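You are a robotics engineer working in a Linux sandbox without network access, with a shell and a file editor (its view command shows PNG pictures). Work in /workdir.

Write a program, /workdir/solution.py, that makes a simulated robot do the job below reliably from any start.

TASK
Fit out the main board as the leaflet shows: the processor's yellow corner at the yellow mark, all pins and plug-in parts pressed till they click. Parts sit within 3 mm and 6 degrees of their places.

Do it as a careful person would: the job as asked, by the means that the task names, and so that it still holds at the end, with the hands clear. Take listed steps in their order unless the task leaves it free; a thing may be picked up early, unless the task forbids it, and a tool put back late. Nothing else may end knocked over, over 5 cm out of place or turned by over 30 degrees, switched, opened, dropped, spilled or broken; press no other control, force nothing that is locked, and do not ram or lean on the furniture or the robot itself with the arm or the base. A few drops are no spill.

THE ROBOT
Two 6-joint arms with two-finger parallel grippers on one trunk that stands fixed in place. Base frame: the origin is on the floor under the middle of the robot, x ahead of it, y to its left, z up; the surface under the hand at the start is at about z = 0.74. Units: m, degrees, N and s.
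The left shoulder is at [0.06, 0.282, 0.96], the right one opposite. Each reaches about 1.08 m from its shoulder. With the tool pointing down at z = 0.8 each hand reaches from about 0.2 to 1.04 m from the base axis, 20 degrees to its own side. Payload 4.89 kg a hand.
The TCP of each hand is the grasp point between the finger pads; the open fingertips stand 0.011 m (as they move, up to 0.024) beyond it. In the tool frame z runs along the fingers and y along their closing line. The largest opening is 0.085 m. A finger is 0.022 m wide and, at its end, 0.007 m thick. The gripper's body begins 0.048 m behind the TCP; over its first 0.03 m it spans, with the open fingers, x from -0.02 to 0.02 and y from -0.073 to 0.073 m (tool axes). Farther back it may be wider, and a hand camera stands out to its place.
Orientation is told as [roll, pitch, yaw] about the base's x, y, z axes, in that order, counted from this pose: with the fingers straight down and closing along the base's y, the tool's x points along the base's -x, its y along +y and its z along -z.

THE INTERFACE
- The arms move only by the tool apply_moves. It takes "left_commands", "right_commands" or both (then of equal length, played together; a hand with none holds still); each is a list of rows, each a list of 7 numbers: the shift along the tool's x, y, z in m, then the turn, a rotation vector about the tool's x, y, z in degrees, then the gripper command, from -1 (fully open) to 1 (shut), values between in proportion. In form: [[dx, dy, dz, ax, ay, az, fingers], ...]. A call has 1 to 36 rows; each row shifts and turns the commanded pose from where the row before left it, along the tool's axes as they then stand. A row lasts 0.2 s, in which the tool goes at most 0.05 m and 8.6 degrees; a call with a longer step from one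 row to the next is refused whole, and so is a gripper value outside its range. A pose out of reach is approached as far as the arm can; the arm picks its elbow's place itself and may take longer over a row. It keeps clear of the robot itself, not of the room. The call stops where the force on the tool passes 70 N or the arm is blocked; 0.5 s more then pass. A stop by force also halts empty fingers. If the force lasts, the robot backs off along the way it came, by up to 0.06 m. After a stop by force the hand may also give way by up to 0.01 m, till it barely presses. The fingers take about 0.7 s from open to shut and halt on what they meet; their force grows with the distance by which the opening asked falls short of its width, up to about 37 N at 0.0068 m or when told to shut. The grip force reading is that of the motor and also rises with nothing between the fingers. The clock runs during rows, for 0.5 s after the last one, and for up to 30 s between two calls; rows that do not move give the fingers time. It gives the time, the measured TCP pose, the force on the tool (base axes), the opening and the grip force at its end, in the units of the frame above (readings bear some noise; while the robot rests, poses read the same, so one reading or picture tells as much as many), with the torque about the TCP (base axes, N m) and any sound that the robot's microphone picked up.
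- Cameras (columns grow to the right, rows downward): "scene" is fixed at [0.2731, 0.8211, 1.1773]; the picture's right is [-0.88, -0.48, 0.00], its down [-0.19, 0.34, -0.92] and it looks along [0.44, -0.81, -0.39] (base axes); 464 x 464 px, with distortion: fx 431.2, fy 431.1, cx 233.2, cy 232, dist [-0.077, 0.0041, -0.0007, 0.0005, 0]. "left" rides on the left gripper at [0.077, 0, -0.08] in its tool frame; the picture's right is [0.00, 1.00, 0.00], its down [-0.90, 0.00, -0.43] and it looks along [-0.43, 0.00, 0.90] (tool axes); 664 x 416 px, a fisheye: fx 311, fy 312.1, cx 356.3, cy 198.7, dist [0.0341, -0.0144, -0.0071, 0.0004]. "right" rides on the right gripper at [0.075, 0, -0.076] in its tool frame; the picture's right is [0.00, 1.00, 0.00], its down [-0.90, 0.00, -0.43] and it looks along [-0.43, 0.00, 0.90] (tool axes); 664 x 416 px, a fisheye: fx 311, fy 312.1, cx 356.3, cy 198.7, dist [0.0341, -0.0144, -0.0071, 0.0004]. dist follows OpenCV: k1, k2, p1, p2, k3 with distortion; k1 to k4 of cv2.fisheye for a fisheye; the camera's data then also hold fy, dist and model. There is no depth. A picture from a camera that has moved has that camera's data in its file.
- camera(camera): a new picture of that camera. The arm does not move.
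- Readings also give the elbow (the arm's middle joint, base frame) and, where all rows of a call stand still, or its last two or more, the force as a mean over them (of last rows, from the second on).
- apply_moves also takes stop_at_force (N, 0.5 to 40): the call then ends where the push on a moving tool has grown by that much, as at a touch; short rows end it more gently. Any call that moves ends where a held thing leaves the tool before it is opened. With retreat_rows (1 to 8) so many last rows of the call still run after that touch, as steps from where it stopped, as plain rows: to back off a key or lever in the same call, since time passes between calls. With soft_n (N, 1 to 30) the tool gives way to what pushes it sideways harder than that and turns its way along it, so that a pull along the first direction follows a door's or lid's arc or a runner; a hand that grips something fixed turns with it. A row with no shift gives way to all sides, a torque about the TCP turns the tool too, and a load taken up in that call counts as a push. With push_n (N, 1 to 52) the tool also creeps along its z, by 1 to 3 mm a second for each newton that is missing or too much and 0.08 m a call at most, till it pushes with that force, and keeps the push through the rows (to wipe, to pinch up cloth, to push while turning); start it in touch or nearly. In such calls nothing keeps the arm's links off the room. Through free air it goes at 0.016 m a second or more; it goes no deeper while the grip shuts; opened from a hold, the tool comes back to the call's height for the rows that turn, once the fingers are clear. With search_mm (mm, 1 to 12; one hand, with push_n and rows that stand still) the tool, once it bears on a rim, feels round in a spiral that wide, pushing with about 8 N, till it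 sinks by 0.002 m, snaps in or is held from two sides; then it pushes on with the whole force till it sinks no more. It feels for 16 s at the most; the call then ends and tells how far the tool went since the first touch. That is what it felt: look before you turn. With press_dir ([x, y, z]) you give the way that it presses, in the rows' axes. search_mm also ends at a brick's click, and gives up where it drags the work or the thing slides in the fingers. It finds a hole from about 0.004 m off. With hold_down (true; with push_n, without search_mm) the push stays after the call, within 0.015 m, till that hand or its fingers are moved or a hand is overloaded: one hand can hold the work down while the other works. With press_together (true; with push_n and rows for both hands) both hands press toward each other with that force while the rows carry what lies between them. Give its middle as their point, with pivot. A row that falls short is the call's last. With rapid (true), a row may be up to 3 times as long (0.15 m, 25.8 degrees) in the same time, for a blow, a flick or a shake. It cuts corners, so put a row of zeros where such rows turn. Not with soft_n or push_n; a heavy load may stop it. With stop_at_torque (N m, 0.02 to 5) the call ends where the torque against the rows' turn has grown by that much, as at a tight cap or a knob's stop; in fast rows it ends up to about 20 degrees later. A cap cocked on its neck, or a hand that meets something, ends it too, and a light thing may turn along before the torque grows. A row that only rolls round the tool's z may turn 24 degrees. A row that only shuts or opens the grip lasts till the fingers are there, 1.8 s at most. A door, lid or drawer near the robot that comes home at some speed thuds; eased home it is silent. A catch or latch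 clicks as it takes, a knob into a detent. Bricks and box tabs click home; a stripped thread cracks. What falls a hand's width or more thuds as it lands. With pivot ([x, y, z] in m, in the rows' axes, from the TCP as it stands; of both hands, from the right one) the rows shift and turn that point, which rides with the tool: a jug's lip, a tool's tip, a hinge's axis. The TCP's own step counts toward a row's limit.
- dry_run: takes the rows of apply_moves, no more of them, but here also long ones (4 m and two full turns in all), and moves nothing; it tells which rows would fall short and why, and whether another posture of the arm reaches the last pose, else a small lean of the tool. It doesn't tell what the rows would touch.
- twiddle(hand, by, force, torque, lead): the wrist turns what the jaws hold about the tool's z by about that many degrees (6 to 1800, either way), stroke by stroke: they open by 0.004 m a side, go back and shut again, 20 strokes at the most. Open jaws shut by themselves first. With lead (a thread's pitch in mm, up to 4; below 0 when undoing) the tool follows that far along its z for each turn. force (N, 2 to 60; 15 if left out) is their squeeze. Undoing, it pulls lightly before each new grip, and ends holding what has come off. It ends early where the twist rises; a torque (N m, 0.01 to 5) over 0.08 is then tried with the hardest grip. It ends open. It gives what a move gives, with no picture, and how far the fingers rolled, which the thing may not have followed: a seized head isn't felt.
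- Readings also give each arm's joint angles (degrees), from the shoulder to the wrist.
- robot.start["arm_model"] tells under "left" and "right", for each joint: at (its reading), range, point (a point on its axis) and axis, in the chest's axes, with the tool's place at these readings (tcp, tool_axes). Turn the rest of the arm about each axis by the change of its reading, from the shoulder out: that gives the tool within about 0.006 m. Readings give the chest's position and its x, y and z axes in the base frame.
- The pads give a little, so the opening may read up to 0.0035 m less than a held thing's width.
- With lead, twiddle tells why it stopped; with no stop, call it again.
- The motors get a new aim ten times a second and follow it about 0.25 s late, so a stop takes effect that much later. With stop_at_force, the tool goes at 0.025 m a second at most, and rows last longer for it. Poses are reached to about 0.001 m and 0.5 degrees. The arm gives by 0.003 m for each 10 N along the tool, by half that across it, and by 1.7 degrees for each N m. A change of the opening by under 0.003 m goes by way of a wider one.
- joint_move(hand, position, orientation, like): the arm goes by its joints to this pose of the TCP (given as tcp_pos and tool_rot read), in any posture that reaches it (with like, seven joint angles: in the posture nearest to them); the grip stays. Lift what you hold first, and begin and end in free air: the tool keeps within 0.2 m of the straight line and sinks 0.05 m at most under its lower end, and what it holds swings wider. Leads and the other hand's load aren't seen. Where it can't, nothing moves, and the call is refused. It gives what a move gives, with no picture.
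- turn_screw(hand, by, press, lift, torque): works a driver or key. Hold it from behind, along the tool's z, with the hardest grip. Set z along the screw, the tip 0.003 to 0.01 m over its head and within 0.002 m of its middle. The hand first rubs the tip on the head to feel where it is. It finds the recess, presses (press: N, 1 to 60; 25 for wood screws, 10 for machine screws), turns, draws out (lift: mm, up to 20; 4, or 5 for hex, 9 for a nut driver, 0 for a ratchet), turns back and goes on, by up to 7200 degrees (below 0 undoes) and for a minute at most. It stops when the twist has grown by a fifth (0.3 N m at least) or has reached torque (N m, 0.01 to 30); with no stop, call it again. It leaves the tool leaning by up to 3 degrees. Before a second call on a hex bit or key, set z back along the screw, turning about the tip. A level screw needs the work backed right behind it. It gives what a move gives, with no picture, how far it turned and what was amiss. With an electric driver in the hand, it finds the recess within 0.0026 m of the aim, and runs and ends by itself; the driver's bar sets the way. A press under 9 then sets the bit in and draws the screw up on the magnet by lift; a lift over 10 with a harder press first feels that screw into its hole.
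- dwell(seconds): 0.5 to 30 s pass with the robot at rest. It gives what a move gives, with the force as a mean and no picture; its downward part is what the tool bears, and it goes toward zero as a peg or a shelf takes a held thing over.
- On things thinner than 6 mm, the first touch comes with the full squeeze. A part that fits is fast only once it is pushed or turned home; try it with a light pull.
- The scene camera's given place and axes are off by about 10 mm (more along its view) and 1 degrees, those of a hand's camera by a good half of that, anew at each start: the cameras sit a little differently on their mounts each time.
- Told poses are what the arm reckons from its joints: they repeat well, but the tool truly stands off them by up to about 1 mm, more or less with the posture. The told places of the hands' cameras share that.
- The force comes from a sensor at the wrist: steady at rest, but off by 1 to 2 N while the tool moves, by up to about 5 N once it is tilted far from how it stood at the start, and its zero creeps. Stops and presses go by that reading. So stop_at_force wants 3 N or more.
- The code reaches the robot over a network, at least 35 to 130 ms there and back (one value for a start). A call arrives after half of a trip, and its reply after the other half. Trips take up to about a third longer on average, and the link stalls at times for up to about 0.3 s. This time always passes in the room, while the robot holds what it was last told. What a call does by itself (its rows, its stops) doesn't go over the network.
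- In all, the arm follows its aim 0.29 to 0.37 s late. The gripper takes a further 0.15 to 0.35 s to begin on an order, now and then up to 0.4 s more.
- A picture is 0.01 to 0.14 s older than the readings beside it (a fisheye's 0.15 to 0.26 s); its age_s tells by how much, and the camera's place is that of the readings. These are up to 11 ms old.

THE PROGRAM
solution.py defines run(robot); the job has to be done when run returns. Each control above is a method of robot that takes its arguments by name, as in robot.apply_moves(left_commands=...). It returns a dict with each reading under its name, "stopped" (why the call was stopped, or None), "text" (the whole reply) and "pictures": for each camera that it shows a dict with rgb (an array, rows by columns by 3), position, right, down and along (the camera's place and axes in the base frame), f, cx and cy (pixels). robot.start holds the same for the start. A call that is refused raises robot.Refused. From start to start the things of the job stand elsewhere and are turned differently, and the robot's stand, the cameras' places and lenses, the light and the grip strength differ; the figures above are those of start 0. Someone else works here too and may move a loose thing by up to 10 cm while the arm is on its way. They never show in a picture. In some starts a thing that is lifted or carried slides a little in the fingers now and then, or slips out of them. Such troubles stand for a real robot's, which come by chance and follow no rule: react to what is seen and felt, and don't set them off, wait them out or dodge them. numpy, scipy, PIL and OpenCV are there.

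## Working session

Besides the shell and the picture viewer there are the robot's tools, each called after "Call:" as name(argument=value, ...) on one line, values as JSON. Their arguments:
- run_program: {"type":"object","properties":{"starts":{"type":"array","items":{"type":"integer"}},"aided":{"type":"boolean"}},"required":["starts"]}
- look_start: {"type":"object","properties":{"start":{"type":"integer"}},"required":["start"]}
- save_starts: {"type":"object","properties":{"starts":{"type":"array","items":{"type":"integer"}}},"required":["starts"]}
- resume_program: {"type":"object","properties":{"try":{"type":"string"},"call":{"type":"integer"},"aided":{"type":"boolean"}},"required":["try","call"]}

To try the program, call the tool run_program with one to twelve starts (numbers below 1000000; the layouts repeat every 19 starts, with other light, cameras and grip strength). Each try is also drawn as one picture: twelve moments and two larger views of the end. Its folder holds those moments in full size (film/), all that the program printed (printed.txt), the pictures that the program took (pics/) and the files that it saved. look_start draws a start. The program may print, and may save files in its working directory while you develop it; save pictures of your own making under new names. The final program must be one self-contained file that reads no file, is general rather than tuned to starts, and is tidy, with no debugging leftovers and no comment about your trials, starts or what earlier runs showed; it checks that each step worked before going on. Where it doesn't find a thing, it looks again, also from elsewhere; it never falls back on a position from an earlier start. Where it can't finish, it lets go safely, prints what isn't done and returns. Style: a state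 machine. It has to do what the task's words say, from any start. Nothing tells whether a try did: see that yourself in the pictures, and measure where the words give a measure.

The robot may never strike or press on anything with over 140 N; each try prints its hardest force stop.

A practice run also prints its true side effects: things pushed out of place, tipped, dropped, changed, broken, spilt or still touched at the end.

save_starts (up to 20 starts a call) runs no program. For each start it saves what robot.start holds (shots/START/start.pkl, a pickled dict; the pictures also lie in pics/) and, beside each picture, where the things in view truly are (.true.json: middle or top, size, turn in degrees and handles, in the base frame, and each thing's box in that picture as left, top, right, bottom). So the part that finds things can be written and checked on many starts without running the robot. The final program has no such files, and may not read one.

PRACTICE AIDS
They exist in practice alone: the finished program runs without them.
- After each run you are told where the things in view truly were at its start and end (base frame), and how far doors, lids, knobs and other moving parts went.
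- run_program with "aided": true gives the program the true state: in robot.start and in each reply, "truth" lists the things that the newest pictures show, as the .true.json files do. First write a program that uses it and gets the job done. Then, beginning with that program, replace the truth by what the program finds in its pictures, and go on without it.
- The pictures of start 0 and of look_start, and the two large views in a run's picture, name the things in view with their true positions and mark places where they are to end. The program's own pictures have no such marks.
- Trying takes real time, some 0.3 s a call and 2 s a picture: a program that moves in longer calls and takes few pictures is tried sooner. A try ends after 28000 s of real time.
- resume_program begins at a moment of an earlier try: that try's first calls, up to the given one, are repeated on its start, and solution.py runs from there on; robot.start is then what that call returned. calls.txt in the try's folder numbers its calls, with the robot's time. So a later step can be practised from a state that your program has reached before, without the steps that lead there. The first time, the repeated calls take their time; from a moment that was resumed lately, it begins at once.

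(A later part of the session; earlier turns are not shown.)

```bash
cd /workdir && sed -n '/DROP proc/,/cooler/p' runs/017_start45/log.txt | grep "load \|sight\|seek\|RECOVER\|plan\|0.0  *$" | sed 's/F (.*) op/op/' | cut -c1-160 | head -32; echo; awk '$1>210 && $1<520' runs/017_start38/log.txt | grep "sight\|seek\|RECOVER\|plan\|NUDGE\|DROP" | cut -c1-150 | head -40
```

```text
  144.8 #67      l 3 {} moved (0.0 0.0 0.0)  op 0.0/0.0  
  146.3 #68   RECOVER the processor slipped out of the fingers 
  151.1 #72    seek (588.3 54.6 755.0) ('(586.3 55.8 769.0)', 'ev2 score 0.58/286 truth(-0.3 0.2 0.0) tilt 5/5')
  151.1 #72    plan left 27.5 [w37 tip(0,7,0) v2.2 t10 g4.0 s0.0 c14.0]
  164.1 #77    sight True  (0.2 0.2 0.1)(1.4 -0.5 -0.1) ev3 score 0.55/288 truth(-0.5 -0.1 -0.1) tilt 4/5
  164.1 #77    plan left 30.5 [w37 tip(0,-7,-0) v2.3 t19 g6.5 s0.5 c16.2]
  169.1 #80    sight True  (-0.0 -0.1 -0.1)(-0.2 -0.2 -0.1) ev4 score 0.56/425 truth(-0.5 0.0 0.0) tilt 4/5
  169.1 #80    plan left 30.1 [w37 tip(0,-7,-0) v2.3 t19 g6.5 s0.4 c15.7]
  179.1 #85      l 3 {} moved (0.0 0.2 0.2)  op 43.9/0.0  
  181.2 #86   RECOVER the fingers did not close on the processor as planned 
  183.2 #87    plan right 30.9 [w37 tip(0,4,-0) v2.3 t11 g2.5 s0.0 c15.3]
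  200.2 #93    sight True  (0.2 0.3 -0.1)(-1.5 0.4 -0.0) ev5 score 0.54/289 truth(0.3 -0.2 0.1) tilt 5/5
  200.2 #93    plan right 30.2 [w37 tip(0,4,-0) v2.3 t10 g6.5 s0.3 c15.2]
  209.4 #96    sight True  (-0.0 0.0 -0.1)(0.2 -0.0 -0.1) ev6 score 0.59/456 truth(0.3 -0.3 0.1) tilt 5/5
  209.4 #96    plan right 29.6 [w37 tip(0,4,-0) v2.3 t10 g6.5 s0.4 c14.6]
  220.4 #101      r 3 {} moved (0.1 0.5 0.2)  op 43.2/0.0  
  222.1 #102   RECOVER the fingers did not close on the processor as planned 
  269.7 #138    plan left 36.5 [w37 tip(0,4,-0) v2.3 t11 g4.0 s1.0 c21.5]
  292.2 #143    sight True  (-0.2 0.3 0.9)(1.1 1.3 -0.2) ev8 score 0.59/291 truth(-0.5 -0.1 0.1) tilt 5/5
  292.2 #143    plan left 30.9 [w37 tip(0,-4,-0) v2.4 t20 g6.5 s0.8 c16.8]
  297.3 #146    sight True  (0.0 -0.0 -0.0)(0.0 -0.0 -0.0) ev9 score 0.62/453 truth(-0.5 -0.1 0.1) tilt 5/5
  297.3 #146    plan left 31.0 [w37 tip(0,-4,-0) v2.4 t20 g6.5 s0.8 c16.9]
  307.4 #151      l 3 {} moved (0.1 0.0 0.0)  op 43.9/0.0  
  308.8 #152   RECOVER the fingers did not close on the processor as planned 
  310.7 #153    plan left 31.3 [w37 tip(0,4,-0) v2.3 t10 g2.5 s0.1 c16.3]
  320.0 #158    sight True  (0.1 0.2 0.2)(-0.6 -0.1 0.3) ev10 score 0.56/289 truth(-0.6 -0.3 -0.2) tilt 5/5
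  320.0 #158    plan left 30.0 [w37 tip(0,4,-0) v2.3 t10 g6.5 s0.5 c15.0]
  331.7 #164      l 3 {} moved (-0.1 0.9 1.0)  op 37.7/0.0  
  340.6 #170    load True (1.3 -0.2 -0.3)(0.7 -0.2 -1.2) ev11 score 0.57/216 truth(-1.1 -0.0 -0.1) tilt 1/1
  346.4 #173      l 3 {'push_n': 4, 'soft_n': 1} moved (0.0 -0.1 -0.1) at (0.7 -0.0 2.6)(0.1 -0.0 0.1) op 37.7/0.0  

  210.1 #96    plan right 16.0 [w4 tip(-4,0,0) v4.3 t5 g6.5 s0.0 c8.4] HO [w13 tip(0,0,26) v8.8 t0 g6.5 s0.0 c1.6]
  223.5 #101    sight True  (1.2 -0.7 1.2)(-2.7 -3.4 -1.0) ev7 score 0.55/156 truth(-1.1 -1.5 -0.9) tilt 91/90
  223.5 #101    plan right 14.3 [w9 tip(-6,0,14) v5.8 t2 g6.5 s0.0 c4.6] HO [w13 tip(-0,0,34) v4.6 t0 g6.5 s0.0 c3.7]
  228.0 #104    sight True  (-0.1 -0.3 0.1)(-3.1 -3.0 0.4) ev8 score 0.55/229 truth(-0.9 -1.3 -1.0) tilt 91/90
  228.0 #104    plan right 14.6 [w9 tip(-6,0,14) v5.8 t4 g6.5 s0.0 c4.9] HO [w13 tip(-0,0,34) v4.6 t0 g6.5 s0.0 c3.7]
  247.8 #111 DROP push pin at (690.1 -118.2 838.7)
  253.9 #115   RECOVER the push pin slipped out of the fingers 
  259.1 #119    seek (689.8 -118.3 755.0) ('(721.3 -59.5 746.3)', 'ev9 score 0.61/87 truth(-0.3 -1.5 0.7) tilt 90/90')
  259.1 #119    plan None
  267.8 #123    sight True  (1.0 0.0 0.6)(74.1 30.6 -0.5) ev10 score 0.50/140 truth(-1.3 -1.5 0.2) tilt 89/90
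  267.8 #123    plan right 38.9 [w9 tip(1,1,9) v1.8 t30 g1.6 s0.0 c29.8] HO [w13 tip(-8,-4,29) v7.0 t0 g6.5 s0.0 c2.8]
  275.5 #126    sight True  (-0.2 0.1 0.0)(-5.5 -2.0 -0.2) ev11 score 0.47/204 truth(-1.0 -1.5 0.1) tilt 89/90
  275.5 #126    plan right 43.5 [w13 tip(-1,-1,39) v2.2 t21 g1.6 s0.0 c21.5]
  282.1 #129    sight True  (0.0 0.2 -0.8)(-5.9 -4.2 -0.2) ev12 score 0.51/206 truth(-1.1 -1.8 0.9) tilt 91/90
  282.1 #129    plan None
  282.1 #129   NUDGE  
  297.5 #134    plan right 23.9 [w9 tip(-0,-0,12) v2.3 t21 g4.0 s0.0 c13.8] HO [w13 tip(-0,-0,33) v5.0 t15 g6.5 s0.0 c3.6]
  307.4 #139    sight True  (-39.2 7.5 0.4)(-63.9 -24.9 -2.2) ev13 score 0.56/148 truth(-1.0 -1.9 -0.5) tilt 91/90
  307.4 #139    plan right 65.4 [w42 tip(-3,-5,21) v2.0 t20 g2.5 s1.2 c43.4]
  307.4 #139   NUDGE  
  321.8 #144    plan right 15.8 [w4 tip(-4,0,0) v4.3 t5 g6.5 s0.0 c8.2] HO [w13 tip(0,0,26) v8.8 t0 g6.5 s0.0 c1.6]
  330.2 #149    sight True  (-35.6 15.4 0.6)(83.7 34.1 2.4) ev14 score 0.50/129 truth(-0.6 -1.3 -1.0) tilt 90/90
  330.2 #149    plan right 70.9 [w42 tip(5,-3,21) v2.0 t20 g1.6 s1.2 c48.9]
  330.2 #149   NUDGE  
  346.6 #154    plan right 16.1 [w4 tip(0,-4,0) v4.3 t5 g6.5 s0.0 c8.5] HO [w13 tip(0,0,26) v8.8 t0 g6.5 s0.0 c1.6]
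  356.2 #159    sight True  (-33.9 20.8 -0.6)(-108.6 -44.5 0.4) ev15 score 0.56/136 truth(-0.7 -1.6 -0.5) tilt 90/90
  356.2 #159    plan None
  356.2 #159   NUDGE  
  356.2 #159   RECOVER there is no room to take the push pin 
  356.2 #159    plan right 14.9 [w4 tip(-6,0,0) v6.1 t2 g6.5 s0.0 c7.3] HO [w13 tip(0,0,26) v8.8 t0 g6.5 s0.0 c1.6]
  366.8 #163    sight True  (-0.6 -1.2 0.5)(85.7 -22.8 2.5) ev16 score 0.49/149 truth(-0.0 -1.1 -0.6) tilt 91/90
  366.8 #163    plan right 14.4 [w4 tip(0,-6,0) v6.1 t1 g6.5 s0.0 c6.8] HO [w13 tip(0,0,26) v8.8 t0 g6.5 s0.0 c1.6]
  372.6 #165   RECOVER the fingers met something on their way to the push pin 
  415.5 #200    plan right 23.1 [w4 tip(-2,-1,0) v2.6 t12 g6.5 s0.5 c15.5] HO [w13 tip(-0,0,26) v8.8 t0 g6.5 s0.0 c1.6]
  455.1 #205    sight True  (-0.0 0.3 2.0)(4.3 -78.0 0.8) ev18 score 0.51/154 truth(-0.6 -0.7 -1.4) tilt 90/90
  455.1 #205    plan right 15.7 [w4 tip(0,-4,0) v4.3 t6 g6.5 s0.0 c8.1] HO [w13 tip(-0,0,26) v8.8 t0 g6.5 s0.0 c1.6]
  460.1 #207    sight True  (-0.0 0.1 -0.0)(0.2 -4.8 0.0) ev19 score 0.54/234 truth(-0.6 -0.9 -1.4) tilt 90/90
  460.1 #207    plan right 16.5 [w4 tip(0,-4,0) v4.3 t11 g6.5 s0.0 c8.9] HO [w13 tip(-0,0,26) v8.8 t0 g6.5 s0.0 c1.6]
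  516.6 #235    plan right 25.2 [w9 tip(-4,0,12) v3.7 t2 g1.6 s0.0 c16.2] HO [w13 tip(0,-0,32) v5.9 t0 g6.5 s0.0 c3.0]
```

```bash
cd /workdir; ls; ls runs | tail -12; wc -l src/*.py; cat dev/replay.py | head -120
```

```text
dev
exp
pics
runs
shots
solution.py
src
start0
v
016_start9
017_start38
017_start39
017_start40
017_start41
017_start42
017_start43
017_start44
017_start45
mock_start1
mock_start5
mock_start8
   311 src/a_geometry.py
   323 src/b_things.py
   264 src/c_vision.py
   350 src/d_finding.py
   218 src/e_arms.py
   399 src/f_plans.py
   319 src/g_bench.py
   496 src/h_job.py
  2680 total
# replay.py RUNGLOB names tags [-v] : run the measurement of recorded events again with the present code
exec(open('/workdir/dev/lib.py').read())
import collections
def replay(e):
    k=e['kind']; b=Bench(e['scene'][0][1]); b.scene=lambda *w:list(e['scene']); b.refit_carriers=lambda *a:None
    b.trays=[next((Thing(s,T) for s,T in e['scene'] if s is t),None) for t in TRAYS]; b.board=next(Thing(s,T) for s,T in e['scene'] if s is BOARD)
    p=Thing(k.shape,e['before'],k); ok=True
    if e['tag']=='sight': b.set_loose(p,e['before']); ok=b.sight(p,e['views'])
    if e['tag']=='seek': p=b.seek(k,e['views'],e.get('centre',apply(e['pose'],k.shape.middle)+(0.02,0.02,0)),e.get('seat',np.eye(4))); ok=p is not None
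    if e['tag']=='load':
        h=type('H',(),{})(); h.pose,h.opening,h.load=e['tool'],e['opening'],p; ok=b.measure_load(h,e['views'])
    if e['tag']=='fitted': p.put(b.measure_fitted(p,e['before'],e['views']).pose)
    return ok,p.pose if p else None
if __name__=='__main__':
    S=collections.defaultdict(list)
    for d in sorted(sum([glob.glob('/workdir/runs/'+g) for g in sys.argv[1].split(',')],[])):
        run=d.split('/')[-1]
        for i,e in enumerate(events(run)):
            if e['tag'] in sys.argv[3] and re.search(sys.argv[2],e['name']):
                e=loadev(run,i); k=e['kind']; t0=time.time(); ok,T=replay(e); dt=time.time()-t0
                if T is None: print(run,i,e['tag'],k.name,'NONE'); continue
                sc=Fit(k.shape,T,e['views'],(1e-3,)*6,e['scene'],(2,)).score
                dd=np.linalg.norm(apply(T,k.shape.middle)-apply(e['pose'],k.shape.middle))*1e3; da=k.turn_between(T,e['pose'])
                S[k.name,e['tag']].append((e['score'],sc,dt,dd))
                if dd>1.2 or da>2.5 or ok!=e.get('ok',True) or '-v' in sys.argv: print(run,i,e['tag'],k.name,ok,'d %.1f a %.0f score %.2f->%.2f'%(dd,da,e['score'],sc),'up',np.round(T[2,:3],1),flush=True)
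    for key,v in S.items(): v=np.array(v); print(key,len(v),'mean score %.2f->%.2f min %.2f->%.2f time %.1f median d %.2f'%(*v.mean(0)[:2],*v.min(0)[:2],v[:,2].mean(),np.median(v[:,3])))
```

```bash
cd /workdir; cat src/d_finding.py
```

```text
# ---------------------------------------------------------------- what stands where

class Relief:
    """The height of everything in a list of (shape, pose), on a grid over the bench."""

    CELL, CORNER, SIZE = 1.5 * MM, np.array([0.15, -0.75]), np.array([800, 1100])

    def __init__(self, scene):
        self.maps = {0: np.full(self.SIZE, TABLE_Z, np.float32)}
        for shape, T in scene:
            for solid, planes in zip(shape.solids, shape.planes):
                corners = apply(T, solid.corners())
                if corners[:, 2].max() > TABLE_Z + MM:
                    normals = planes[:, :3] @ T[:3, :3].T
                    self.raise_to(corners, normals, planes[:, 3] + normals @ T[:3, 3])

    def raise_to(self, corners, normals, offsets):
        (i0, j0), (i1, j1) = self.cells(corners.min(0) - self.CELL), self.cells(corners.max(0) + self.CELL)
        x, y = self.CORNER[0] + np.arange(i0, i1 + 1) * self.CELL, self.CORNER[1] + np.arange(j0, j1 + 1) * self.CELL
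        offsets = offsets + 0.4 * self.CELL * np.hypot(normals[:, 0], normals[:, 1])
        slack = offsets[:, None, None] - normals[:, 0, None, None] * x[:, None] - normals[:, 1, None, None] * y
        rising = normals[:, 2] > 1e-4
        top = np.minimum((slack[rising] / normals[rising, 2, None, None]).min(0), corners[:, 2].max())
        inside = np.all(slack[~rising] >= normals[~rising, 2, None, None] * top - 1e-6, 0)
        patch = self.maps[0][i0:i1 + 1, j0:j1 + 1]
        patch[inside] = np.maximum(patch, top)[inside]

    def cells(self, points):
        index = np.clip(np.rint((points[..., :2] - self.CORNER) / self.CELL).astype(int), 0, self.SIZE - 1)
        return index[..., 0], index[..., 1]

    def widened(self, margin):
        """The highest thing within margin cells of each cell; with a margin below zero, the lowest."""
        if margin not in self.maps:
            kernel = cv2.getStructuringElement(cv2.MORPH_ELLIPSE if 0 < margin < 8 else cv2.MORPH_RECT,
                                               (2 * abs(margin) + 1,) * 2)
            self.maps[margin] = (cv2.dilate if margin > 0 else cv2.erode)(self.maps[0], kernel)
        return self.maps[margin]

    def height(self, points, margin=0):
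        return self.widened(margin)[self.cells(points)]

    def headroom(self, poses, points, margin):
        """For each pose: how far the lowest of its points is above whatever is under it."""
        rows = poses[:, :3].astype(np.float32)
        rows[:, :2, 3] -= self.CORNER
        rows[:, :2] /= self.CELL
        columns = np.vstack([points.T, np.ones(len(points))]).astype(np.float32)
        room, chunk = np.zeros(len(poses)), 30000 // len(points) + 1
        for first in range(0, len(poses), chunk):
            i, j, z = rows[first:first + chunk].transpose(1, 0, 2) @ columns
            under = cv2.remap(self.widened(margin), j, i, cv2.INTER_NEAREST, borderMode=cv2.BORDER_REPLICATE)
            room[first:first + chunk] = np.min(z - under, 1)
        return room


# ---------------------------------------------------------------- finding things by their colours

TONE_AXES = np.array([[1 / 3, 1 / 3, 1 / 3], [1, -1, 0], [0.5, 0.5, -1]], np.float32)
TONE_LOW, TONE_STEP, TONE_COUNT = np.array([2.3, -1.0, -0.9]), np.array([0.11, 0.04, 0.04]), np.array([30, 60, 64])


def tones(rgb):
    """Brightness and two measures of hue, on which a change of light acts as a shift."""
    return np.log(rgb + np.float32(10)) @ TONE_AXES.T


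def likelihood_table():
    """The log likelihood of each tone, for each colour of the palette."""
    grid = TONE_LOW + np.indices(TONE_COUNT).reshape(3, -1).T * TONE_STEP
    rows = []
    for name, colour in zip(PALETTE, COLOURS):
        brighter, darker = SHADING.get(name, (0.25, 0.45))
        miss, hue = grid - tones(colour), tones(colour)[1:]
        noise = 0.02 + 2.0 / np.exp(grid[:, 0])
        along, across = noise + 0.2 * np.linalg.norm(hue), noise + 0.05 * np.linalg.norm(hue)
        way = unit(hue + 1e-6)
        squares = (miss[:, 0] / np.where(miss[:, 0] > 0, brighter, darker)) ** 2 \
            + (miss[:, 1:] @ way / along) ** 2 + (miss[:, 1:] @ (way[::-1] * (1, -1)) / across) ** 2
        rows.append(np.log(np.exp(-squares / 2) * (name != "any") / ((brighter + darker) * along * across) + 1.0))
    return np.array(rows, np.float32)


LIKELIHOOD = likelihood_table()
YAWS = turn(Z, np.arange(0, 360, 5))
SURE, FAIR, FAINT = 0.55, 0.42, 0.28


class Evidence:
    """Tells for a view how much better a colour explains a pixel than the things already known do."""

    STRIDE = 3

    def __init__(self, view, scene):
        self.view, self.camera = view, inverse(view.place)
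        width, height = view.lens.size // self.STRIDE * self.STRIDE
        grid = np.dstack(np.meshgrid(np.arange(1.0, width, self.STRIDE), np.arange(1.0, height, self.STRIDE)))
        self.depth = np.where(view.lens.shows(grid), np.inf, 0)
        self.colour = np.full(self.depth.shape, ANY, np.uint8)
        self.rays = view.rays(grid).reshape(-1, 3).astype(np.float32)
        self.paint(view.hands)
        self.open = cv2.erode(np.isinf(self.depth).astype(np.uint8), np.ones((5, 5))) > 0
        self.paint(scene)
        rgb = cv2.GaussianBlur(view.rgb[:height, :width].astype(np.float32), (0, 0), 0.7)
        known = self.open & (self.colour != ANY)
        self.gain = self.balance(rgb[1::self.STRIDE, 1::self.STRIDE][known], COLOURS[self.colour[known]])
        level = np.clip(np.rint((tones(rgb / self.gain) - TONE_LOW) / TONE_STEP), 0, TONE_COUNT - 1).astype(np.int32)
        self.tone = np.ravel_multi_index(tuple(level.transpose(2, 0, 1)), TONE_COUNT).astype(np.int32)
        self.explain([])

    def balance(self, seen, expected):
        """The gain of each channel, from the pixels that have about the expected hue."""
        gain = self.view.lens.tint
        ratio = np.vstack([np.log((seen + 10) / (expected + 10)), gain])
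        for width in (0.25, 0.12, 0.08):
            miss = np.linalg.norm((ratio - gain) @ TONE_AXES.T / (5, 1, 1), axis=1)
            gain = np.median(ratio[miss <= max(width, miss.min())], 0)
        return np.exp(gain).astype(np.float32)

    def paint(self, scene):
        for rays, depths, colours in zip(*[np.array_split(a, 6) for a in (self.rays, self.depth.ravel(), self.colour.ravel())]):
            depth, _, colour, _ = trace(scene, self.view.eye, rays)
            nearer = depth < depths
            depths[nearer], colours[nearer] = depth[nearer], colour[nearer]

    def enlarged(self, image):
        return np.repeat(np.repeat(image, self.STRIDE, 0), self.STRIDE, 1)

    def explain(self, scene):
        """Counts these things among the known ones."""
        self.paint(scene)
        kernel = np.ones((3, 3))
        nearby = (self.colour, cv2.erode(self.colour, kernel), cv2.dilate(self.colour, kernel))
        self.known = np.max([LIKELIHOOD[self.enlarged(colour), self.tone] for colour in nearby], 0).clip(1.5).astype(np.float16)
        self.most = np.where(cv2.dilate((self.colour == ANY).astype(np.uint8), kernel), 0.3, 3.0).astype(np.float32)
        self.front = np.where(self.open, self.depth + 4 * MM, 0).astype(np.float32)

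    def weigh(self, seen, colours):
        """For points in the camera's frame: the evidence for their colours, and whether they are in plain view."""
        pixel = np.clip(np.rint(self.view.lens.pixels(seen)).astype(np.int32), 0, self.view.lens.size - 4)
        fine = pixel[..., 1], pixel[..., 0]
        coarse = fine[0] // self.STRIDE, fine[1] // self.STRIDE
        gain = np.clip(LIKELIHOOD[colours, self.tone[fine]] - self.known[fine], -2.5, self.most[coarse])
        return gain - 0.3, np.einsum("...k,...k", seen, seen) < self.front[coarse] ** 2

    def shows(self, point):
        return self.weigh(apply(self.camera, point + 10 * MM * Z), ANY)[1]


def support(evidence, kind, poses, count):
    """For each pose of a shape: the evidence summed over its surface in view, and the size of that surface."""
    points, normals, colours = [column[:count] for column in kind.skin]
    total, area = 0.0, 1e-9
    for one in evidence:
        local = (one.camera @ poses).astype(np.float32)
        eye = -np.einsum("nij,ni->nj", local[:, :3, :3], local[:, :3, 3]) - kind.shape.middle
        facing = np.maximum(unit(eye) @ normals.T, 0) * np.minimum(0.25 / np.linalg.norm(eye, axis=1), 1.5)[:, None]
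        gain, visible = one.weigh(carried(local, points), colours)
        total = total + np.sum(facing * np.where(visible, gain, -0.1), 1)
        area = area + np.sum(facing * visible, 1)
    return total / len(points), area / len(points)


def likely_places(kind, evidence, relief, centre, reach, count):
    """The places near centre where the colours of a shape stand out most."""
    shape = kind.shape
    step = max(3 * MM, shape.radius / 8)
    axes = [np.arange(middle - half, middle + half, step) for middle, half in zip(centre, reach)]
    grid = np.stack(np.meshgrid(*axes, [0.0], indexing="ij"), -1)[:, :, 0]
    grid[..., 2] = relief.height(grid, -6) + min(np.ptp(shape.corners, axis=0).min() * 0.7, 0.02)
    share = np.bincount(kind.skin[2], kind.skin[1][:, 2] ** 2 if kind.flat else None) / len(kind.skin[2])
    main = np.nonzero(share > 0.4 * share.max())[0]
    total, views = np.zeros(grid.shape[:2]), np.full(grid.shape[:2], 0.5)
    for one in evidence:
        gain, visible = one.weigh(apply(one.camera, grid).astype(np.float32), main[:, None, None])
        gain = np.maximum(gain, -0.6) * share[main, None, None]
        total, views = total + (gain.max(0) if shape.radius < 0.07 else np.maximum(gain, 0).sum(0)) * visible, views + visible
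    shaded = relief.height(grid, 8) > relief.height(grid, -6) + 12 * MM
    total = cv2.GaussianBlur(np.maximum(total, 0) / views * (1 - 0.6 * shaded), (0, 0), 0.3 * shape.radius / step)
    width = int(shape.radius / step / 3) * 2 + 3
    peaks = (total == cv2.dilate(total, np.ones((width, width)))) & (total > 0.02)
    return grid[peaks][np.argsort(-total[peaks])[:count]]


def settled(shape, poses, relief):
    """The poses, lifted where they would sink into what they lie on."""
    poses[:, 2, 3] -= np.minimum(relief.headroom(poses, shape.tips, -6) + MM, 0)
    return poses


def climb(kind, poses, evidence, relief):
    """Improves each pose by trying random steps from it."""
    shape, flat, count, tries = kind.shape, kind.flat, len(poses), 28
    scale = np.r_[np.array([1, 1, 0 if flat else 0.8]) * (0.002 + shape.radius / 10), np.radians([8 * (not flat)] * 2 + [9])]
    for size, detail in zip(np.geomspace(1, 0.15, 12), np.geomspace(120, 400, 12).astype(int)):
        steps = RANDOM.normal(size=(count, tries, 6)) * scale * size * (RANDOM.random((count, tries, 6)) < 0.6)
        steps[:, 0] = 0
        tried = np.tile(np.eye(4), (count, tries, 1, 1))
        tried[..., :3, :3] = Rotation.from_rotvec(steps[..., 3:].reshape(-1, 3)).as_matrix().reshape(count, tries, 3, 3) \
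            @ poses[:, None, :3, :3]
        tried[..., :3, 3] = carried(poses, shape.middle[None]) + steps[..., :3] - tried[..., :3, :3] @ shape.middle
        tried = tried.reshape(-1, 4, 4) if flat else settled(shape, tried.reshape(-1, 4, 4), relief)
        scores = support(evidence, kind, tried, detail)[0].reshape(count, tries)
        poses = tried.reshape(count, tries, 4, 4)[np.arange(count), scores.argmax(1)]
    return poses


def distinct(kind, poses, scores, degrees, count):
    """The best of some poses, leaving out those that are turned much like a better one."""
    chosen = []
    while len(chosen) < count and np.isfinite(scores).any():
        chosen.append(poses[scores.argmax()])
        scores = np.where(kind.turn_between(chosen[-1], poses) > degrees, scores, -np.inf)
    return np.array(chosen)


def best_placed(evidence, point, count=4):
    """The views that show a point from nearest by."""
    showing = [one for one in evidence if one.shows(point)]
    return sorted(showing, key=lambda one: np.linalg.norm(one.view.eye - point))[:count]


def unlikeliness(kind, T, scene):
    """What speaks against a part's resting at T: it seldom lies so, it is sunk into something, or it floats."""
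    feet = [apply(place, np.multiply(foot, MM)) for shape, place in scene for name, foot, *_ in PLACES.get(shape, ())
            if name == kind.name]
    if T[2, 2] > 0.95 and any(np.linalg.norm((T[:3, 3] - foot) * (1, 1, 0.4)) < 4 * MM for foot in feet):
        return 0.0
    points = apply(T, kind.shape.cloud[::len(kind.shape.cloud) // 250 + 1])
    gaps = np.min([shape.clearance(apply(inverse(place), points), 0.008) for shape, place in scene], 0)
    return 0.12 * kind.odd(T) + 1.2 * max(np.mean(gaps < -MM) - 0.08, 0) + 0.1 * (gaps.min() > 5 * MM)


class Sighting:
    """A pose of a thing, fitted to its edges and weighed by its colours.

    lingers tells whether the last of the views, too, bears it out.
    """

    def __init__(self, kind, guess, evidence, scene, slack=None):
        slack = slack or ((5, 5, 0.2, 0.1, 0.1, 3) if kind.flat else (3, 3, 3, 8, 8, 8))
        fit = Fit(kind.shape, guess, [one.view for one in evidence], slack, scene, (8, 4, 2) if kind.flat else (5, 3, 2))
        total, area = support(evidence, kind, fit.pose[None], 1500)
        self.fit, self.pose, self.score, self.colours = fit, fit.pose, fit.score, total[0] / area[0]
        self.merit = fit.score + 0.1 * np.clip(self.colours, -2, 1.5) - (0 if kind.flat else unlikeliness(kind, fit.pose, scene))
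        matched, seen = fit.edges[-1].score(fit.pose)
        self.lingers = matched > 0.13 * seen - 2
        self.plausible = self.merit > FAINT and self.score > FAINT - 0.03

    def lead_over(self, other):
        return self.fit.lead_over(other.fit) + 0.1 * (self.colours - other.colours)


def best_sighting(kind, guesses, evidence, scene):
    """The best of the poses that some guesses lead to, or of those that look much like it."""
    views = [one.view for one in evidence]
    if not kind.flat:
        guesses = [Fit(kind.bulk, guess, views, (4, 4, 3, 6, 6, 10), scene, (9, 5)).pose for guess in guesses] \
            + guesses[:1]
    best = max((Sighting(kind, guess, evidence, scene) for guess in guesses), key=lambda s: s.merit)
    for slip in kind.slips if best.score > 0.15 else []:
        while (moved := Sighting(kind, best.pose @ slip, evidence, scene)).merit > best.merit + 0.005:
            best = moved
    flipped = [Sighting(kind, best.pose @ flip, evidence, scene) for flip in kind.flips if best.score > 0.15]
    best = max([best, *flipped], key=lambda s: s.lead_over(best))
    if kind.pivot is not None and 0.1 < best.score < SURE:
        pivot = pose(apply(best.pose, kind.pivot * MM))
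        level = frame(pivot[:3, 3], X, Z) @ shift(*-kind.pivot)
        best = max([best] + [Sighting(kind, pivot @ yaw @ inverse(pivot) @ level, evidence, scene) for yaw in YAWS[::4]],
                   key=lambda s: s.merit)
    return best


def guesses_at(kind, rests, place, evidence, relief):
    """The distinct poses near a place that suit the colours best."""
    shape = kind.shape
    poses = np.repeat([yaw @ rest for rest in rests for yaw in YAWS], 24 if kind.flat else 12 // len(rests), 0)
    offsets = RANDOM.normal(size=(len(poses), 3)) * min(shape.radius * 0.22, 0.02) * (1, 1, 0)
    poses[:, :3, 3] = place + offsets - poses[:, :3, :3] @ shape.middle
    poses[:, 2, 3] -= relief.headroom(poses, shape.tips, -6)
    totals = support(evidence, kind, poses, 240 if kind.flat else 120)[0]
    poses = climb(kind, distinct(kind, poses, totals, min(50, 100 / len(kind.twins) + 10), 7), evidence, relief)
    totals, areas = support(evidence, kind, poses, 1500)
    fair = (totals >= totals.max() - 0.4 * abs(totals.max())) & (totals > -0.35 * areas)
    return list(distinct(kind, poses, np.where(fair, totals, -np.inf), 12, 4))


def search(kind, evidence, scene, centre, reach, expected=(), doubted=()):
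    """The best plausible sighting of a thing within reach of centre, or None.

    The expected poses are tried first. At the doubted places it has been looked for in vain.
    """
    def rank(sighting):
        middle = apply(sighting.pose, kind.shape.middle)
        return sighting.merit - 0.12 * sum(np.linalg.norm(middle - place) < 0.012 for place in doubted)

    relief = Relief([] if kind.flat else scene)
    sightings = []
    for guess in expected:
        near = best_placed(evidence, guess[:3, 3])
        if near:
            sightings.append(Sighting(kind, guess, near, scene))
            if sightings[-1].plausible and rank(sightings[-1]) > SURE - 0.2:
                return sightings[-1]
    places = likely_places(kind, evidence, relief, centre, reach, 10)
    trials = [(kind.rests[0], place) for place in [*places[:4], *places[:1], *places[4:]]] \
        + [(rests, place) for rests in kind.rests[1:] for place in places[:2]]
    for count, (rests, place) in enumerate(trials):
        if any(rank(sighting) > max(SURE - 0.03 * count, FAIR) for sighting in sightings):
            break
        near = best_placed(evidence, place)
        guesses = guesses_at(kind, rests, place, near, relief) if near else []
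        if guesses:
            sightings.append(best_sighting(kind, guesses, near, scene))
    return max((sighting for sighting in sightings if sighting.plausible), key=rank, default=None)


def find_mat(views):
    """Roughly where the blue mat is: in the rectangle that holds most blue and least bare bench."""
    step = 4
    grid = np.mgrid[300:1200:step, -600:700:step, 0:1][..., 0].transpose(1, 2, 0) * MM + TABLE_Z * Z
    votes = np.zeros(grid.shape[:2])
    for view in views:
        pixels = view.pixels(grid)
        shown = view.lens.shows(pixels)
        tone = tones(sample(cv2.blur(view.rgb, (3, 3)), pixels))
        tone -= np.median(tone[shown & (tone[..., 0] > np.percentile(tone[shown, 0], 80))], 0) - tones(COLOURS[TABLE])
        blue = np.linalg.norm((tone - tones(COLOURS[COLOUR_INDEX["blue mat"]]))[..., 1:], axis=2) < 0.17
        votes += shown * (blue - 0.3 * (tone[..., 0] > tones(COLOURS[TABLE])[0] - 0.25))
    votes = cv2.blur(votes, (640 // step, 334 // step), borderType=cv2.BORDER_CONSTANT)
    return pose(grid.reshape(-1, 3)[votes.argmax()])


def find_leaflet(views, room):
    """The pose of the leaflet: the one at which its border stands out brightest from what is round it."""
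    foot = [((-7, y, 0), (2, y, 4)) for y in range(-200, 201, 10)]
    sides = [((z * np.tan(np.radians(30)), side * 215, z), (z * np.tan(np.radians(30)), side * 206, z))
             for side in (-1, 1) for z in range(5, 120, 7)]
    poses = np.array([room @ shift(x, y) @ turn(Z, yaw) for x in range(100, 200, 4) for y in range(-100, 101, 5)
                      for yaw in np.arange(-9, 9.1, 1.5)])
    points, votes = np.array(foot + sides).reshape(-1, 3) * MM, np.zeros(len(poses))
    for view in views:
        light, paper = tones(cv2.blur(view.rgb, (3, 3)))[..., 0], np.log(np.percentile(view.rgb, 90)) - 0.25
        for some in np.array_split(np.arange(len(poses)), 25):
            pixels = view.pixels(carried(poses[some], points))
            outer, inner = sample(light, pixels).reshape(len(some), -1, 2).T
            votes[some] += np.sum(np.clip(inner - outer, -0.2, 0.25) * (inner > paper) * view.lens.shows(pixels[:, 1::2]).T, 0)
    return poses[votes.argmax()]
```

```bash
cd /workdir; cat src/c_vision.py | sed -n 95,264p; grep -n "class Kind" -A75 src/b_things.py
```

```text
            nearer = reach < depth[near]
            near = near[nearer]
            depth[near], which[near] = reach[nearer], index
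            colour[near], normal[near] = shape.colours[owner[nearer]], facing[nearer] @ T[:3, :3].T
    return depth, which, colour, normal


class Edges:
    """The visible edges of a shape in one view, each point with the steps in colour found across it."""

    def __init__(self, view, shape, T, around, reach):
        eye = view.eye
        points, along = shape.outline_from(apply(inverse(T), eye))
        points, along = apply(T, points), along @ T[:3, :3].T
        pixels = view.pixels(points)
        run = view.pixels(points + along * 1e-4) - pixels
        distance = np.linalg.norm(points - eye, axis=1)
        extent = np.linalg.norm(run, axis=1) * 1e4
        keep = view.lens.shows(pixels) & (extent * distance > 0.3 * view.lens.focus[0])
        points, pixels, distance, extent = points[keep], pixels[keep], distance[keep], extent[keep]
        across = unit(run[keep])[:, ::-1] * (1, -1)

        offsets = np.array([-1.6, -0.45, 0.45, 1.6])[:, None, None]
        found = trace([(shape, T)] + around, eye, view.rays(pixels + offsets * across).reshape(-1, 3))
        depth, which, colour, normal = [a.reshape((4, len(points)) + a.shape[1:]) for a in found]
        colour = COLOURS[colour]
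        own = (which == 0) & (np.abs(depth - distance) < 0.02 * distance)
        hidden = np.any(depth < distance * 0.97, 0) | np.any((which > 0) & (depth < distance - 0.5 * MM), 0)
        contrast = (colour[2] - colour[1]) @ OPPONENT.T
        pale = np.minimum(colour[1], colour[2]).min(1) > 100
        strong = (np.linalg.norm(contrast, axis=1) > 28) & ~pale
        crease = (np.sum(normal[1] * normal[2], 1) < 0.7) | ~(own[1] & own[2])
        plain = np.all(colour[0] == colour[1], 1) & np.all(colour[3] == colour[2], 1)
        keep = (own[1] | own[2]) & ~hidden & (strong | crease)
        inner = own[1] & own[2] & np.all(colour[1] == colour[2], 1)
        weight = np.where(inner, 0.3, 1.0) * np.where(plain, 1.0, 0.3) * np.minimum(1, extent * shape.step / 3)

        self.view = view
        self.points = apply(inverse(T), points[keep])
        self.pixels, self.across, self.weight = pixels[keep], across[keep], weight[keep]
        self.find_steps(unit(contrast[keep]), strong[keep], reach)

    def find_steps(self, contrast, strong, reach):
        offsets = np.arange(-reach - 1, reach + 1.01, 0.5)
        line = self.pixels[:, None] + offsets[:, None] * self.across[:, None]
        side = self.across[:, None, ::-1] * (1, -1)
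        image = self.view.opponent()
        profile = (sample(image, line - side) + sample(image, line) + sample(image, line + side)) / 3
        slope = profile[:, 2:] - profile[:, :-2]
        size, signed = np.linalg.norm(slope, axis=2), np.einsum("nkc,nc->nk", slope, contrast)
        size = np.where(strong[:, None], np.where(signed > 0, np.sqrt(size * np.abs(signed)), 0), size)
        before, here, after = size[:, :-2], size[:, 1:-1], size[:, 2:]
        peak = (here > before) & (here >= after)
        exact = offsets[2:-2] + 0.25 * (after - before) / np.maximum(2 * here - before - after, 1e-6)
        best = np.argsort(-here * peak, axis=1)[:, :4]
        height = np.take_along_axis(here * peak, best, 1)
        self.steps = np.clip(np.take_along_axis(exact, best, 1), -reach - 1, reach + 1)
        self.trust = height ** 2 / (height ** 2 + 4.0 ** 2 + (0.4 * height[:, :1]) ** 2)

    def pull(self, T, spread):
        """For the shape at T: its points, how each moves in the picture, its miss in pixels, and its match."""
        points = apply(T, self.points)
        nudged = self.view.pixels(points + np.vstack([np.zeros(3), np.eye(3) * 1e-5])[:, None])
        slope = np.sum((nudged[1:] - nudged[0]) * self.across, -1).T / 1e-5
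        miss = self.steps - np.sum((nudged[0] - self.pixels) * self.across, 1)[:, None]
        match = self.trust * np.exp(-0.5 * (miss / spread) ** 2)
        return points, slope, np.sum(miss * match ** 2, 1) / (np.sum(match ** 2, 1) + 1e-12), match.max(1)

    def equations(self, T, spread, centre):
        """Normal equations for a twist of the shape about centre."""
        points, slope, miss, match = self.pull(T, spread)
        rows = np.hstack([slope, np.cross(points - centre, slope)])
        weighted = rows * (self.weight * match / (match + 0.3) / spread ** 2)[:, None]
        return weighted.T @ rows, weighted.T @ miss

    def score(self, T):
        return np.array([np.sum(self.weight * self.pull(T, 0.9)[3]), np.sum(self.weight)])


def spreads(reach):
    return np.geomspace(max(reach / 2, 0.9), max(reach / 6, 0.6), 5)


class Fit:
    """A shape moved from a first guess till its edges lie on those in the views.

    slack holds how far the guess may be off, in mm along and in degrees about the three axes.
    The score is the share of the edges that were found where they should be.
    """

    def __init__(self, shape, guess, views, slack, around=(), reaches=(6, 3, 2), centre=None, axes=np.eye(3)):
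        self.pose = guess
        self.centre = apply(guess, shape.middle) if centre is None else centre
        self.basis = np.kron(np.eye(2), axes) * np.r_[np.array(slack[:3]) * MM, np.radians(slack[3:])]
        moved = np.zeros(6)
        for reach in reaches:
            self.edges = [Edges(view, shape, self.pose, [*around, *(hand for hand in view.hands if hand[0] is not shape)],
                                reach) for view in views]
            for spread in spreads(reach):
                matrix, vector = self.equations(spread, self.centre + self.basis[:3] @ moved)
                self.doubt = np.linalg.inv(self.basis.T @ matrix @ self.basis + np.eye(6))
                moved += self.doubt @ (self.basis.T @ vector - moved)
                self.pose = twisted(guess, self.basis @ moved, self.centre)
        self.matched, self.seen = sum(e.score(self.pose) for e in self.edges)
        self.score = self.matched / (self.seen + 5)

    def lead_over(self, other):
        """How much more this fit explains than another that fills the same space, on the scale of the score."""
        return (self.matched - other.matched - 0.3 * (self.seen - other.seen)) / (max(self.seen, other.seen) + 5)

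    def equations(self, spread, centre):
        terms = [e.equations(self.pose, spread, centre) for e in self.edges]
        return [0.3 * sum(column) for column in zip(*terms)]


def skew(v):
    return np.cross(np.eye(3), v)


def twist_between(A, B, centre):
    """The twist about centre that takes A to B."""
    step = B @ inverse(A)
    return np.r_[apply(step, centre) - centre, rotation_vector(step)]


def rough_mount(lens, views):
    """Sets the lens on its mount by the dark faces of the open fingers, which stand out in a blend of pictures."""
    mixed = copy.copy(views[0])
    mixed.rgb, mixed.others = np.sort([v.rgb for v in views], axis=0)[-3:].mean(0), []
    light = cv2.GaussianBlur(np.log(mixed.rgb.mean(2) + 10).astype(np.float32), (0, 0), 1.5)
    half, tip = mixed.opening / MM / 2, finger_reach(mixed.opening) / MM
    pairs = [((-9, y, tip - z), (-13.5, y, tip - z)) for y in (-half, half) for z in range(6, 36, 4)] \
        + [((x, y, tip - 2), (x, y, tip + 2.5)) for y in (-half, half) for x in range(-6, 7, 2)] \
        + [((9, y, tip - z), (9, y * (1 + 4 / half), tip - z + 1.5)) for y in (-half, half) for z in range(6, 36, 6)]
    seen = apply(inverse(lens.told), np.array(pairs) * MM)
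    offsets = np.mgrid[-15:15.1:1.0, -15:15.1:1.0, -32:32.1:2.0].reshape(3, -1).T * MM
    contrast = [np.minimum(np.diff(sample(light, lens.pixels(seen - some[:, None, None]))), 0.6).mean((1, 2))
                for some in np.array_split(offsets, 30)]
    lens.mount = lens.told @ pose(offsets[np.concatenate(contrast).argmax()])
    fingers = Fit(hand_shape(mixed.opening), mixed.tool, [mixed], (2, 2, 3, 0.3, 0.3, 0.3), reaches=(4, 3, 2),
                  centre=mixed.eye)
    lens.mount = inverse(fingers.pose) @ mixed.place
    return fingers.score


def fine_mount(lens, views, board):
    """Sets the lens on its mount so that the fingers and the board agree in all views; gives the board's pose."""
    play = np.diag(np.r_[[0.3 * MM] * 3, np.radians([0.05] * 3)] ** 2)
    for reaches in ((8, 4, 2), (3, 2)):
        centre = board[:3, 3]
        known = np.r_[[10 * MM] * 3, np.radians([0.5] * 3), [0.3 * MM + 0.01] * 3, np.radians([0.05, 0.05, 5])] ** -2
        matrix, vector = np.diag(known), np.zeros(12)
        vector[:6] = known[:6] * twist_between(lens.mount, lens.told, np.zeros(3))
        vector[9:11] = known[9:11] * np.cross(board[:3, 2], Z)[:2]
        for view in views:
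            R, tcp = view.tool[:3, :3], view.tool[:3, 3]
            sightings = [(Fit(hand_shape(view.opening), view.tool, [view], (1, 1, 1, 0.3, 0.3, 0.3), reaches=reaches[1:],
                              centre=tcp), view.tool, tcp, 0),
                         (Fit(BOARD, board, [view], (3, 3, 3, 0.6, 0.6, 1), reaches=reaches), board, centre, 1)]
            for found, expected, about, on_board in sightings:
                if found.score > 0.3:
                    H, g = found.equations(0.6, about)
                    g = g + H @ twist_between(expected, found.pose, about)
                    soften = np.linalg.inv(np.eye(6) + H @ play * (1 if on_board else 0.2))
                    J = np.hstack([-np.block([[R, -skew(about - tcp) @ R], [0 * R, R]]), on_board * np.eye(6)])
                    matrix, vector = matrix + J.T @ soften @ H @ J, vector + J.T @ soften @ g
        change = np.linalg.solve(matrix, vector)
        lens.mount = twisted(lens.mount, change[:6], np.zeros(3))
        board = twisted(board, change[6:], centre)
    return board
230:class Kind:
231-    """A sort of thing.
232-
233-    turns: how many turns about its z axis look and fit the same.
234-    rests: the axes that often, then those that seldom point up when it lies about; capitals are negative axes.
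235-    entry: how many mm its foot sinks into its place on the board.
236-    push: the force in N that surely makes it click, or 0 where it is only laid down.
237-    slips: the small moves after which it still looks much the same.
238-    flips: the turns after which it looks much the same but does not fit.
239-    pivot: the middle of its one striking piece, if the rest may point any way unnoticed.
240-    closings: the lines along which the fingers may squeeze it.
241-    inside: how many mm above its seat its foot is past all rims, if that is not just under the entry.
242-    button: the width in mm of a button on top, which is not to be pressed.
243-    shiny: whether it mirrors its surroundings, so that it is often hard to see.
244-    """
245-
246-    def __init__(self, name, shape, turns=1, rests="z", entry=0.0, push=20.0, slips=(), flips=(), pivot=None,
247-                 closings=(X, Y, Z), inside=None, button=0.0, shiny=False):
248-        self.name, self.shape, self.entry, self.push, self.button = name, shape, entry * MM, push, button * MM
249-        self.slips, self.flips, self.pivot, self.closings = slips, flips, pivot, closings
250-        self.flat, self.shiny = rests == "z", shiny
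251-        self.inside = (inside or entry - 1.8) * MM
252-        self.card = name.endswith("card")
253-        self.allowance = max(self.entry - 4 * MM, 0) if push else 5.5 * MM
254-        self.twins = turn(Z, np.arange(turns) * 360 / turns)
255-        ups = {"x": turn(Y, -90), "X": turn(Y, 90), "y": turn(X, 90), "Y": turn(X, -90), "z": np.eye(4), "Z": turn(X, 180)}
256-        self.rests = [np.array([ups[letter] for letter in group]) for group in rests.split()]
257-
258-    @functools.cached_property
259-    def skin(self):
260-        """The surface that can come into view: points, normals and colours."""
261-        points, normals, colours = [column[:4000] for column in self.shape.skin]
262-        if self.flat:
263-            rays = points + normals * MM - 10 * Z
264-            bare = self.shape.cast(10 * Z, unit(rays))[0] > np.linalg.norm(rays, axis=1)
265-            points, normals, colours = points[bare], normals[bare], colours[bare]
266-        return points.astype(np.float32), normals.astype(np.float32), colours
267-
268-    @functools.cached_property
269-    def bulk(self):
270-        """The shape without its small details."""
271-        return Shape([s for s, radius in zip(self.shape.solids, self.shape.radii) if radius > 2 * MM], self.shape.step / MM)
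272-
273-    def odd(self, poses):
274-        """Whether each pose is one that the thing seldom rests in."""
275-        ups = (self.rests[0][:, None] @ self.twins)[..., 2, :3].reshape(-1, 3)
276-        return (poses[..., 2, :3] @ ups.T).max(-1) < 0.85
277-
278-    def turn_between(self, A, poses):
279-        """By how many degrees each pose is turned from A or from the nearest of its twins."""
280-        traces = np.einsum("tij,...ij->...t", (A @ self.twins)[:, :3, :3], poses[..., :3, :3]).max(-1)
281-        return np.degrees(np.arccos(np.clip((traces - 1) / 2, -1, 1)))
282-
283-
284-def fin_slips(pitch, height):
285-    """The shifts and tilts that bring the tops of the fins onto their neighbours."""
286-    ways = (X, -X, Y, -Y)
287-    return [turn(way, np.degrees(pitch / height)) for way in ways] + [shift(*way * pitch) for way in ways]
288-
289-
290-HALF_TURN = [turn(Z, 180)]
291-SOUND_JACKS = [(13, 16, (15 + 12.3 * k, 26 + 12.3 * k), shade) for k, shade in enumerate(("pink", "lime", "sky"))]
292-PARTS = {kind.name: kind for kind in [
293-    Kind("sound card", card_shape("red", -41, 57, 80, 24, 9, SOUND_JACKS), 1, "zxX yZ", 8.6),
294-    Kind("network card", card_shape("blue", -45, 29, 20, 4.5, 9, [(13, 16, (16, 34.3), "silver")]), 1, "zxX YZ", 8.1),
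295-    Kind("memory card", memory_shape(), 1, "z yY", 5.1, flips=HALF_TURN),
296-    Kind("processor", processor_shape(), 1, "z Z", 3, 0, flips=turn(Z, [90, 180, 270]), closings=(X, Y), inside=6.5),
297-    Kind("boot stick", Shape([block(9, 2.6, (0, 7), "silver"), *bevelled(16, 8, (7, 40), 1.6, "yellow")], 1.5),
298-         2, "zy xZ", 6.9),
299-    Kind("disk module", module_shape("purple", 24, 40, 14, 3, (25.5, 35)), 1, "zyY xX", 6.4, flips=HALF_TURN),
300-    Kind("security module", module_shape("teal", 20, 28, 16, -3, (14.5, 24)), 1, "zyY xX", 6.4, flips=HALF_TURN),
301-    Kind("narrow heat sink", heat_sink_shape(14, 50, 22, (3, 10)), 2, "zx Z", 2.9, slips=fin_slips(5.5, 22),
302-         flips=[shift(z=22) @ turn(Y, 180)]),
303-    Kind("square heat sink", heat_sink_shape(28, 28, 20, (6, 6)), 4, "z xZ", 2.9, slips=fin_slips(5.1, 20),
304-         flips=[shift(z=20) @ turn(Y, 180)], closings=(X, Z)),
305-    Kind("switch", Shape([block(12.9, 5.2, (0, 8), "black"), *bevelled(19.6, 13.8, (8, 21.6), 0.6, "red"),
```

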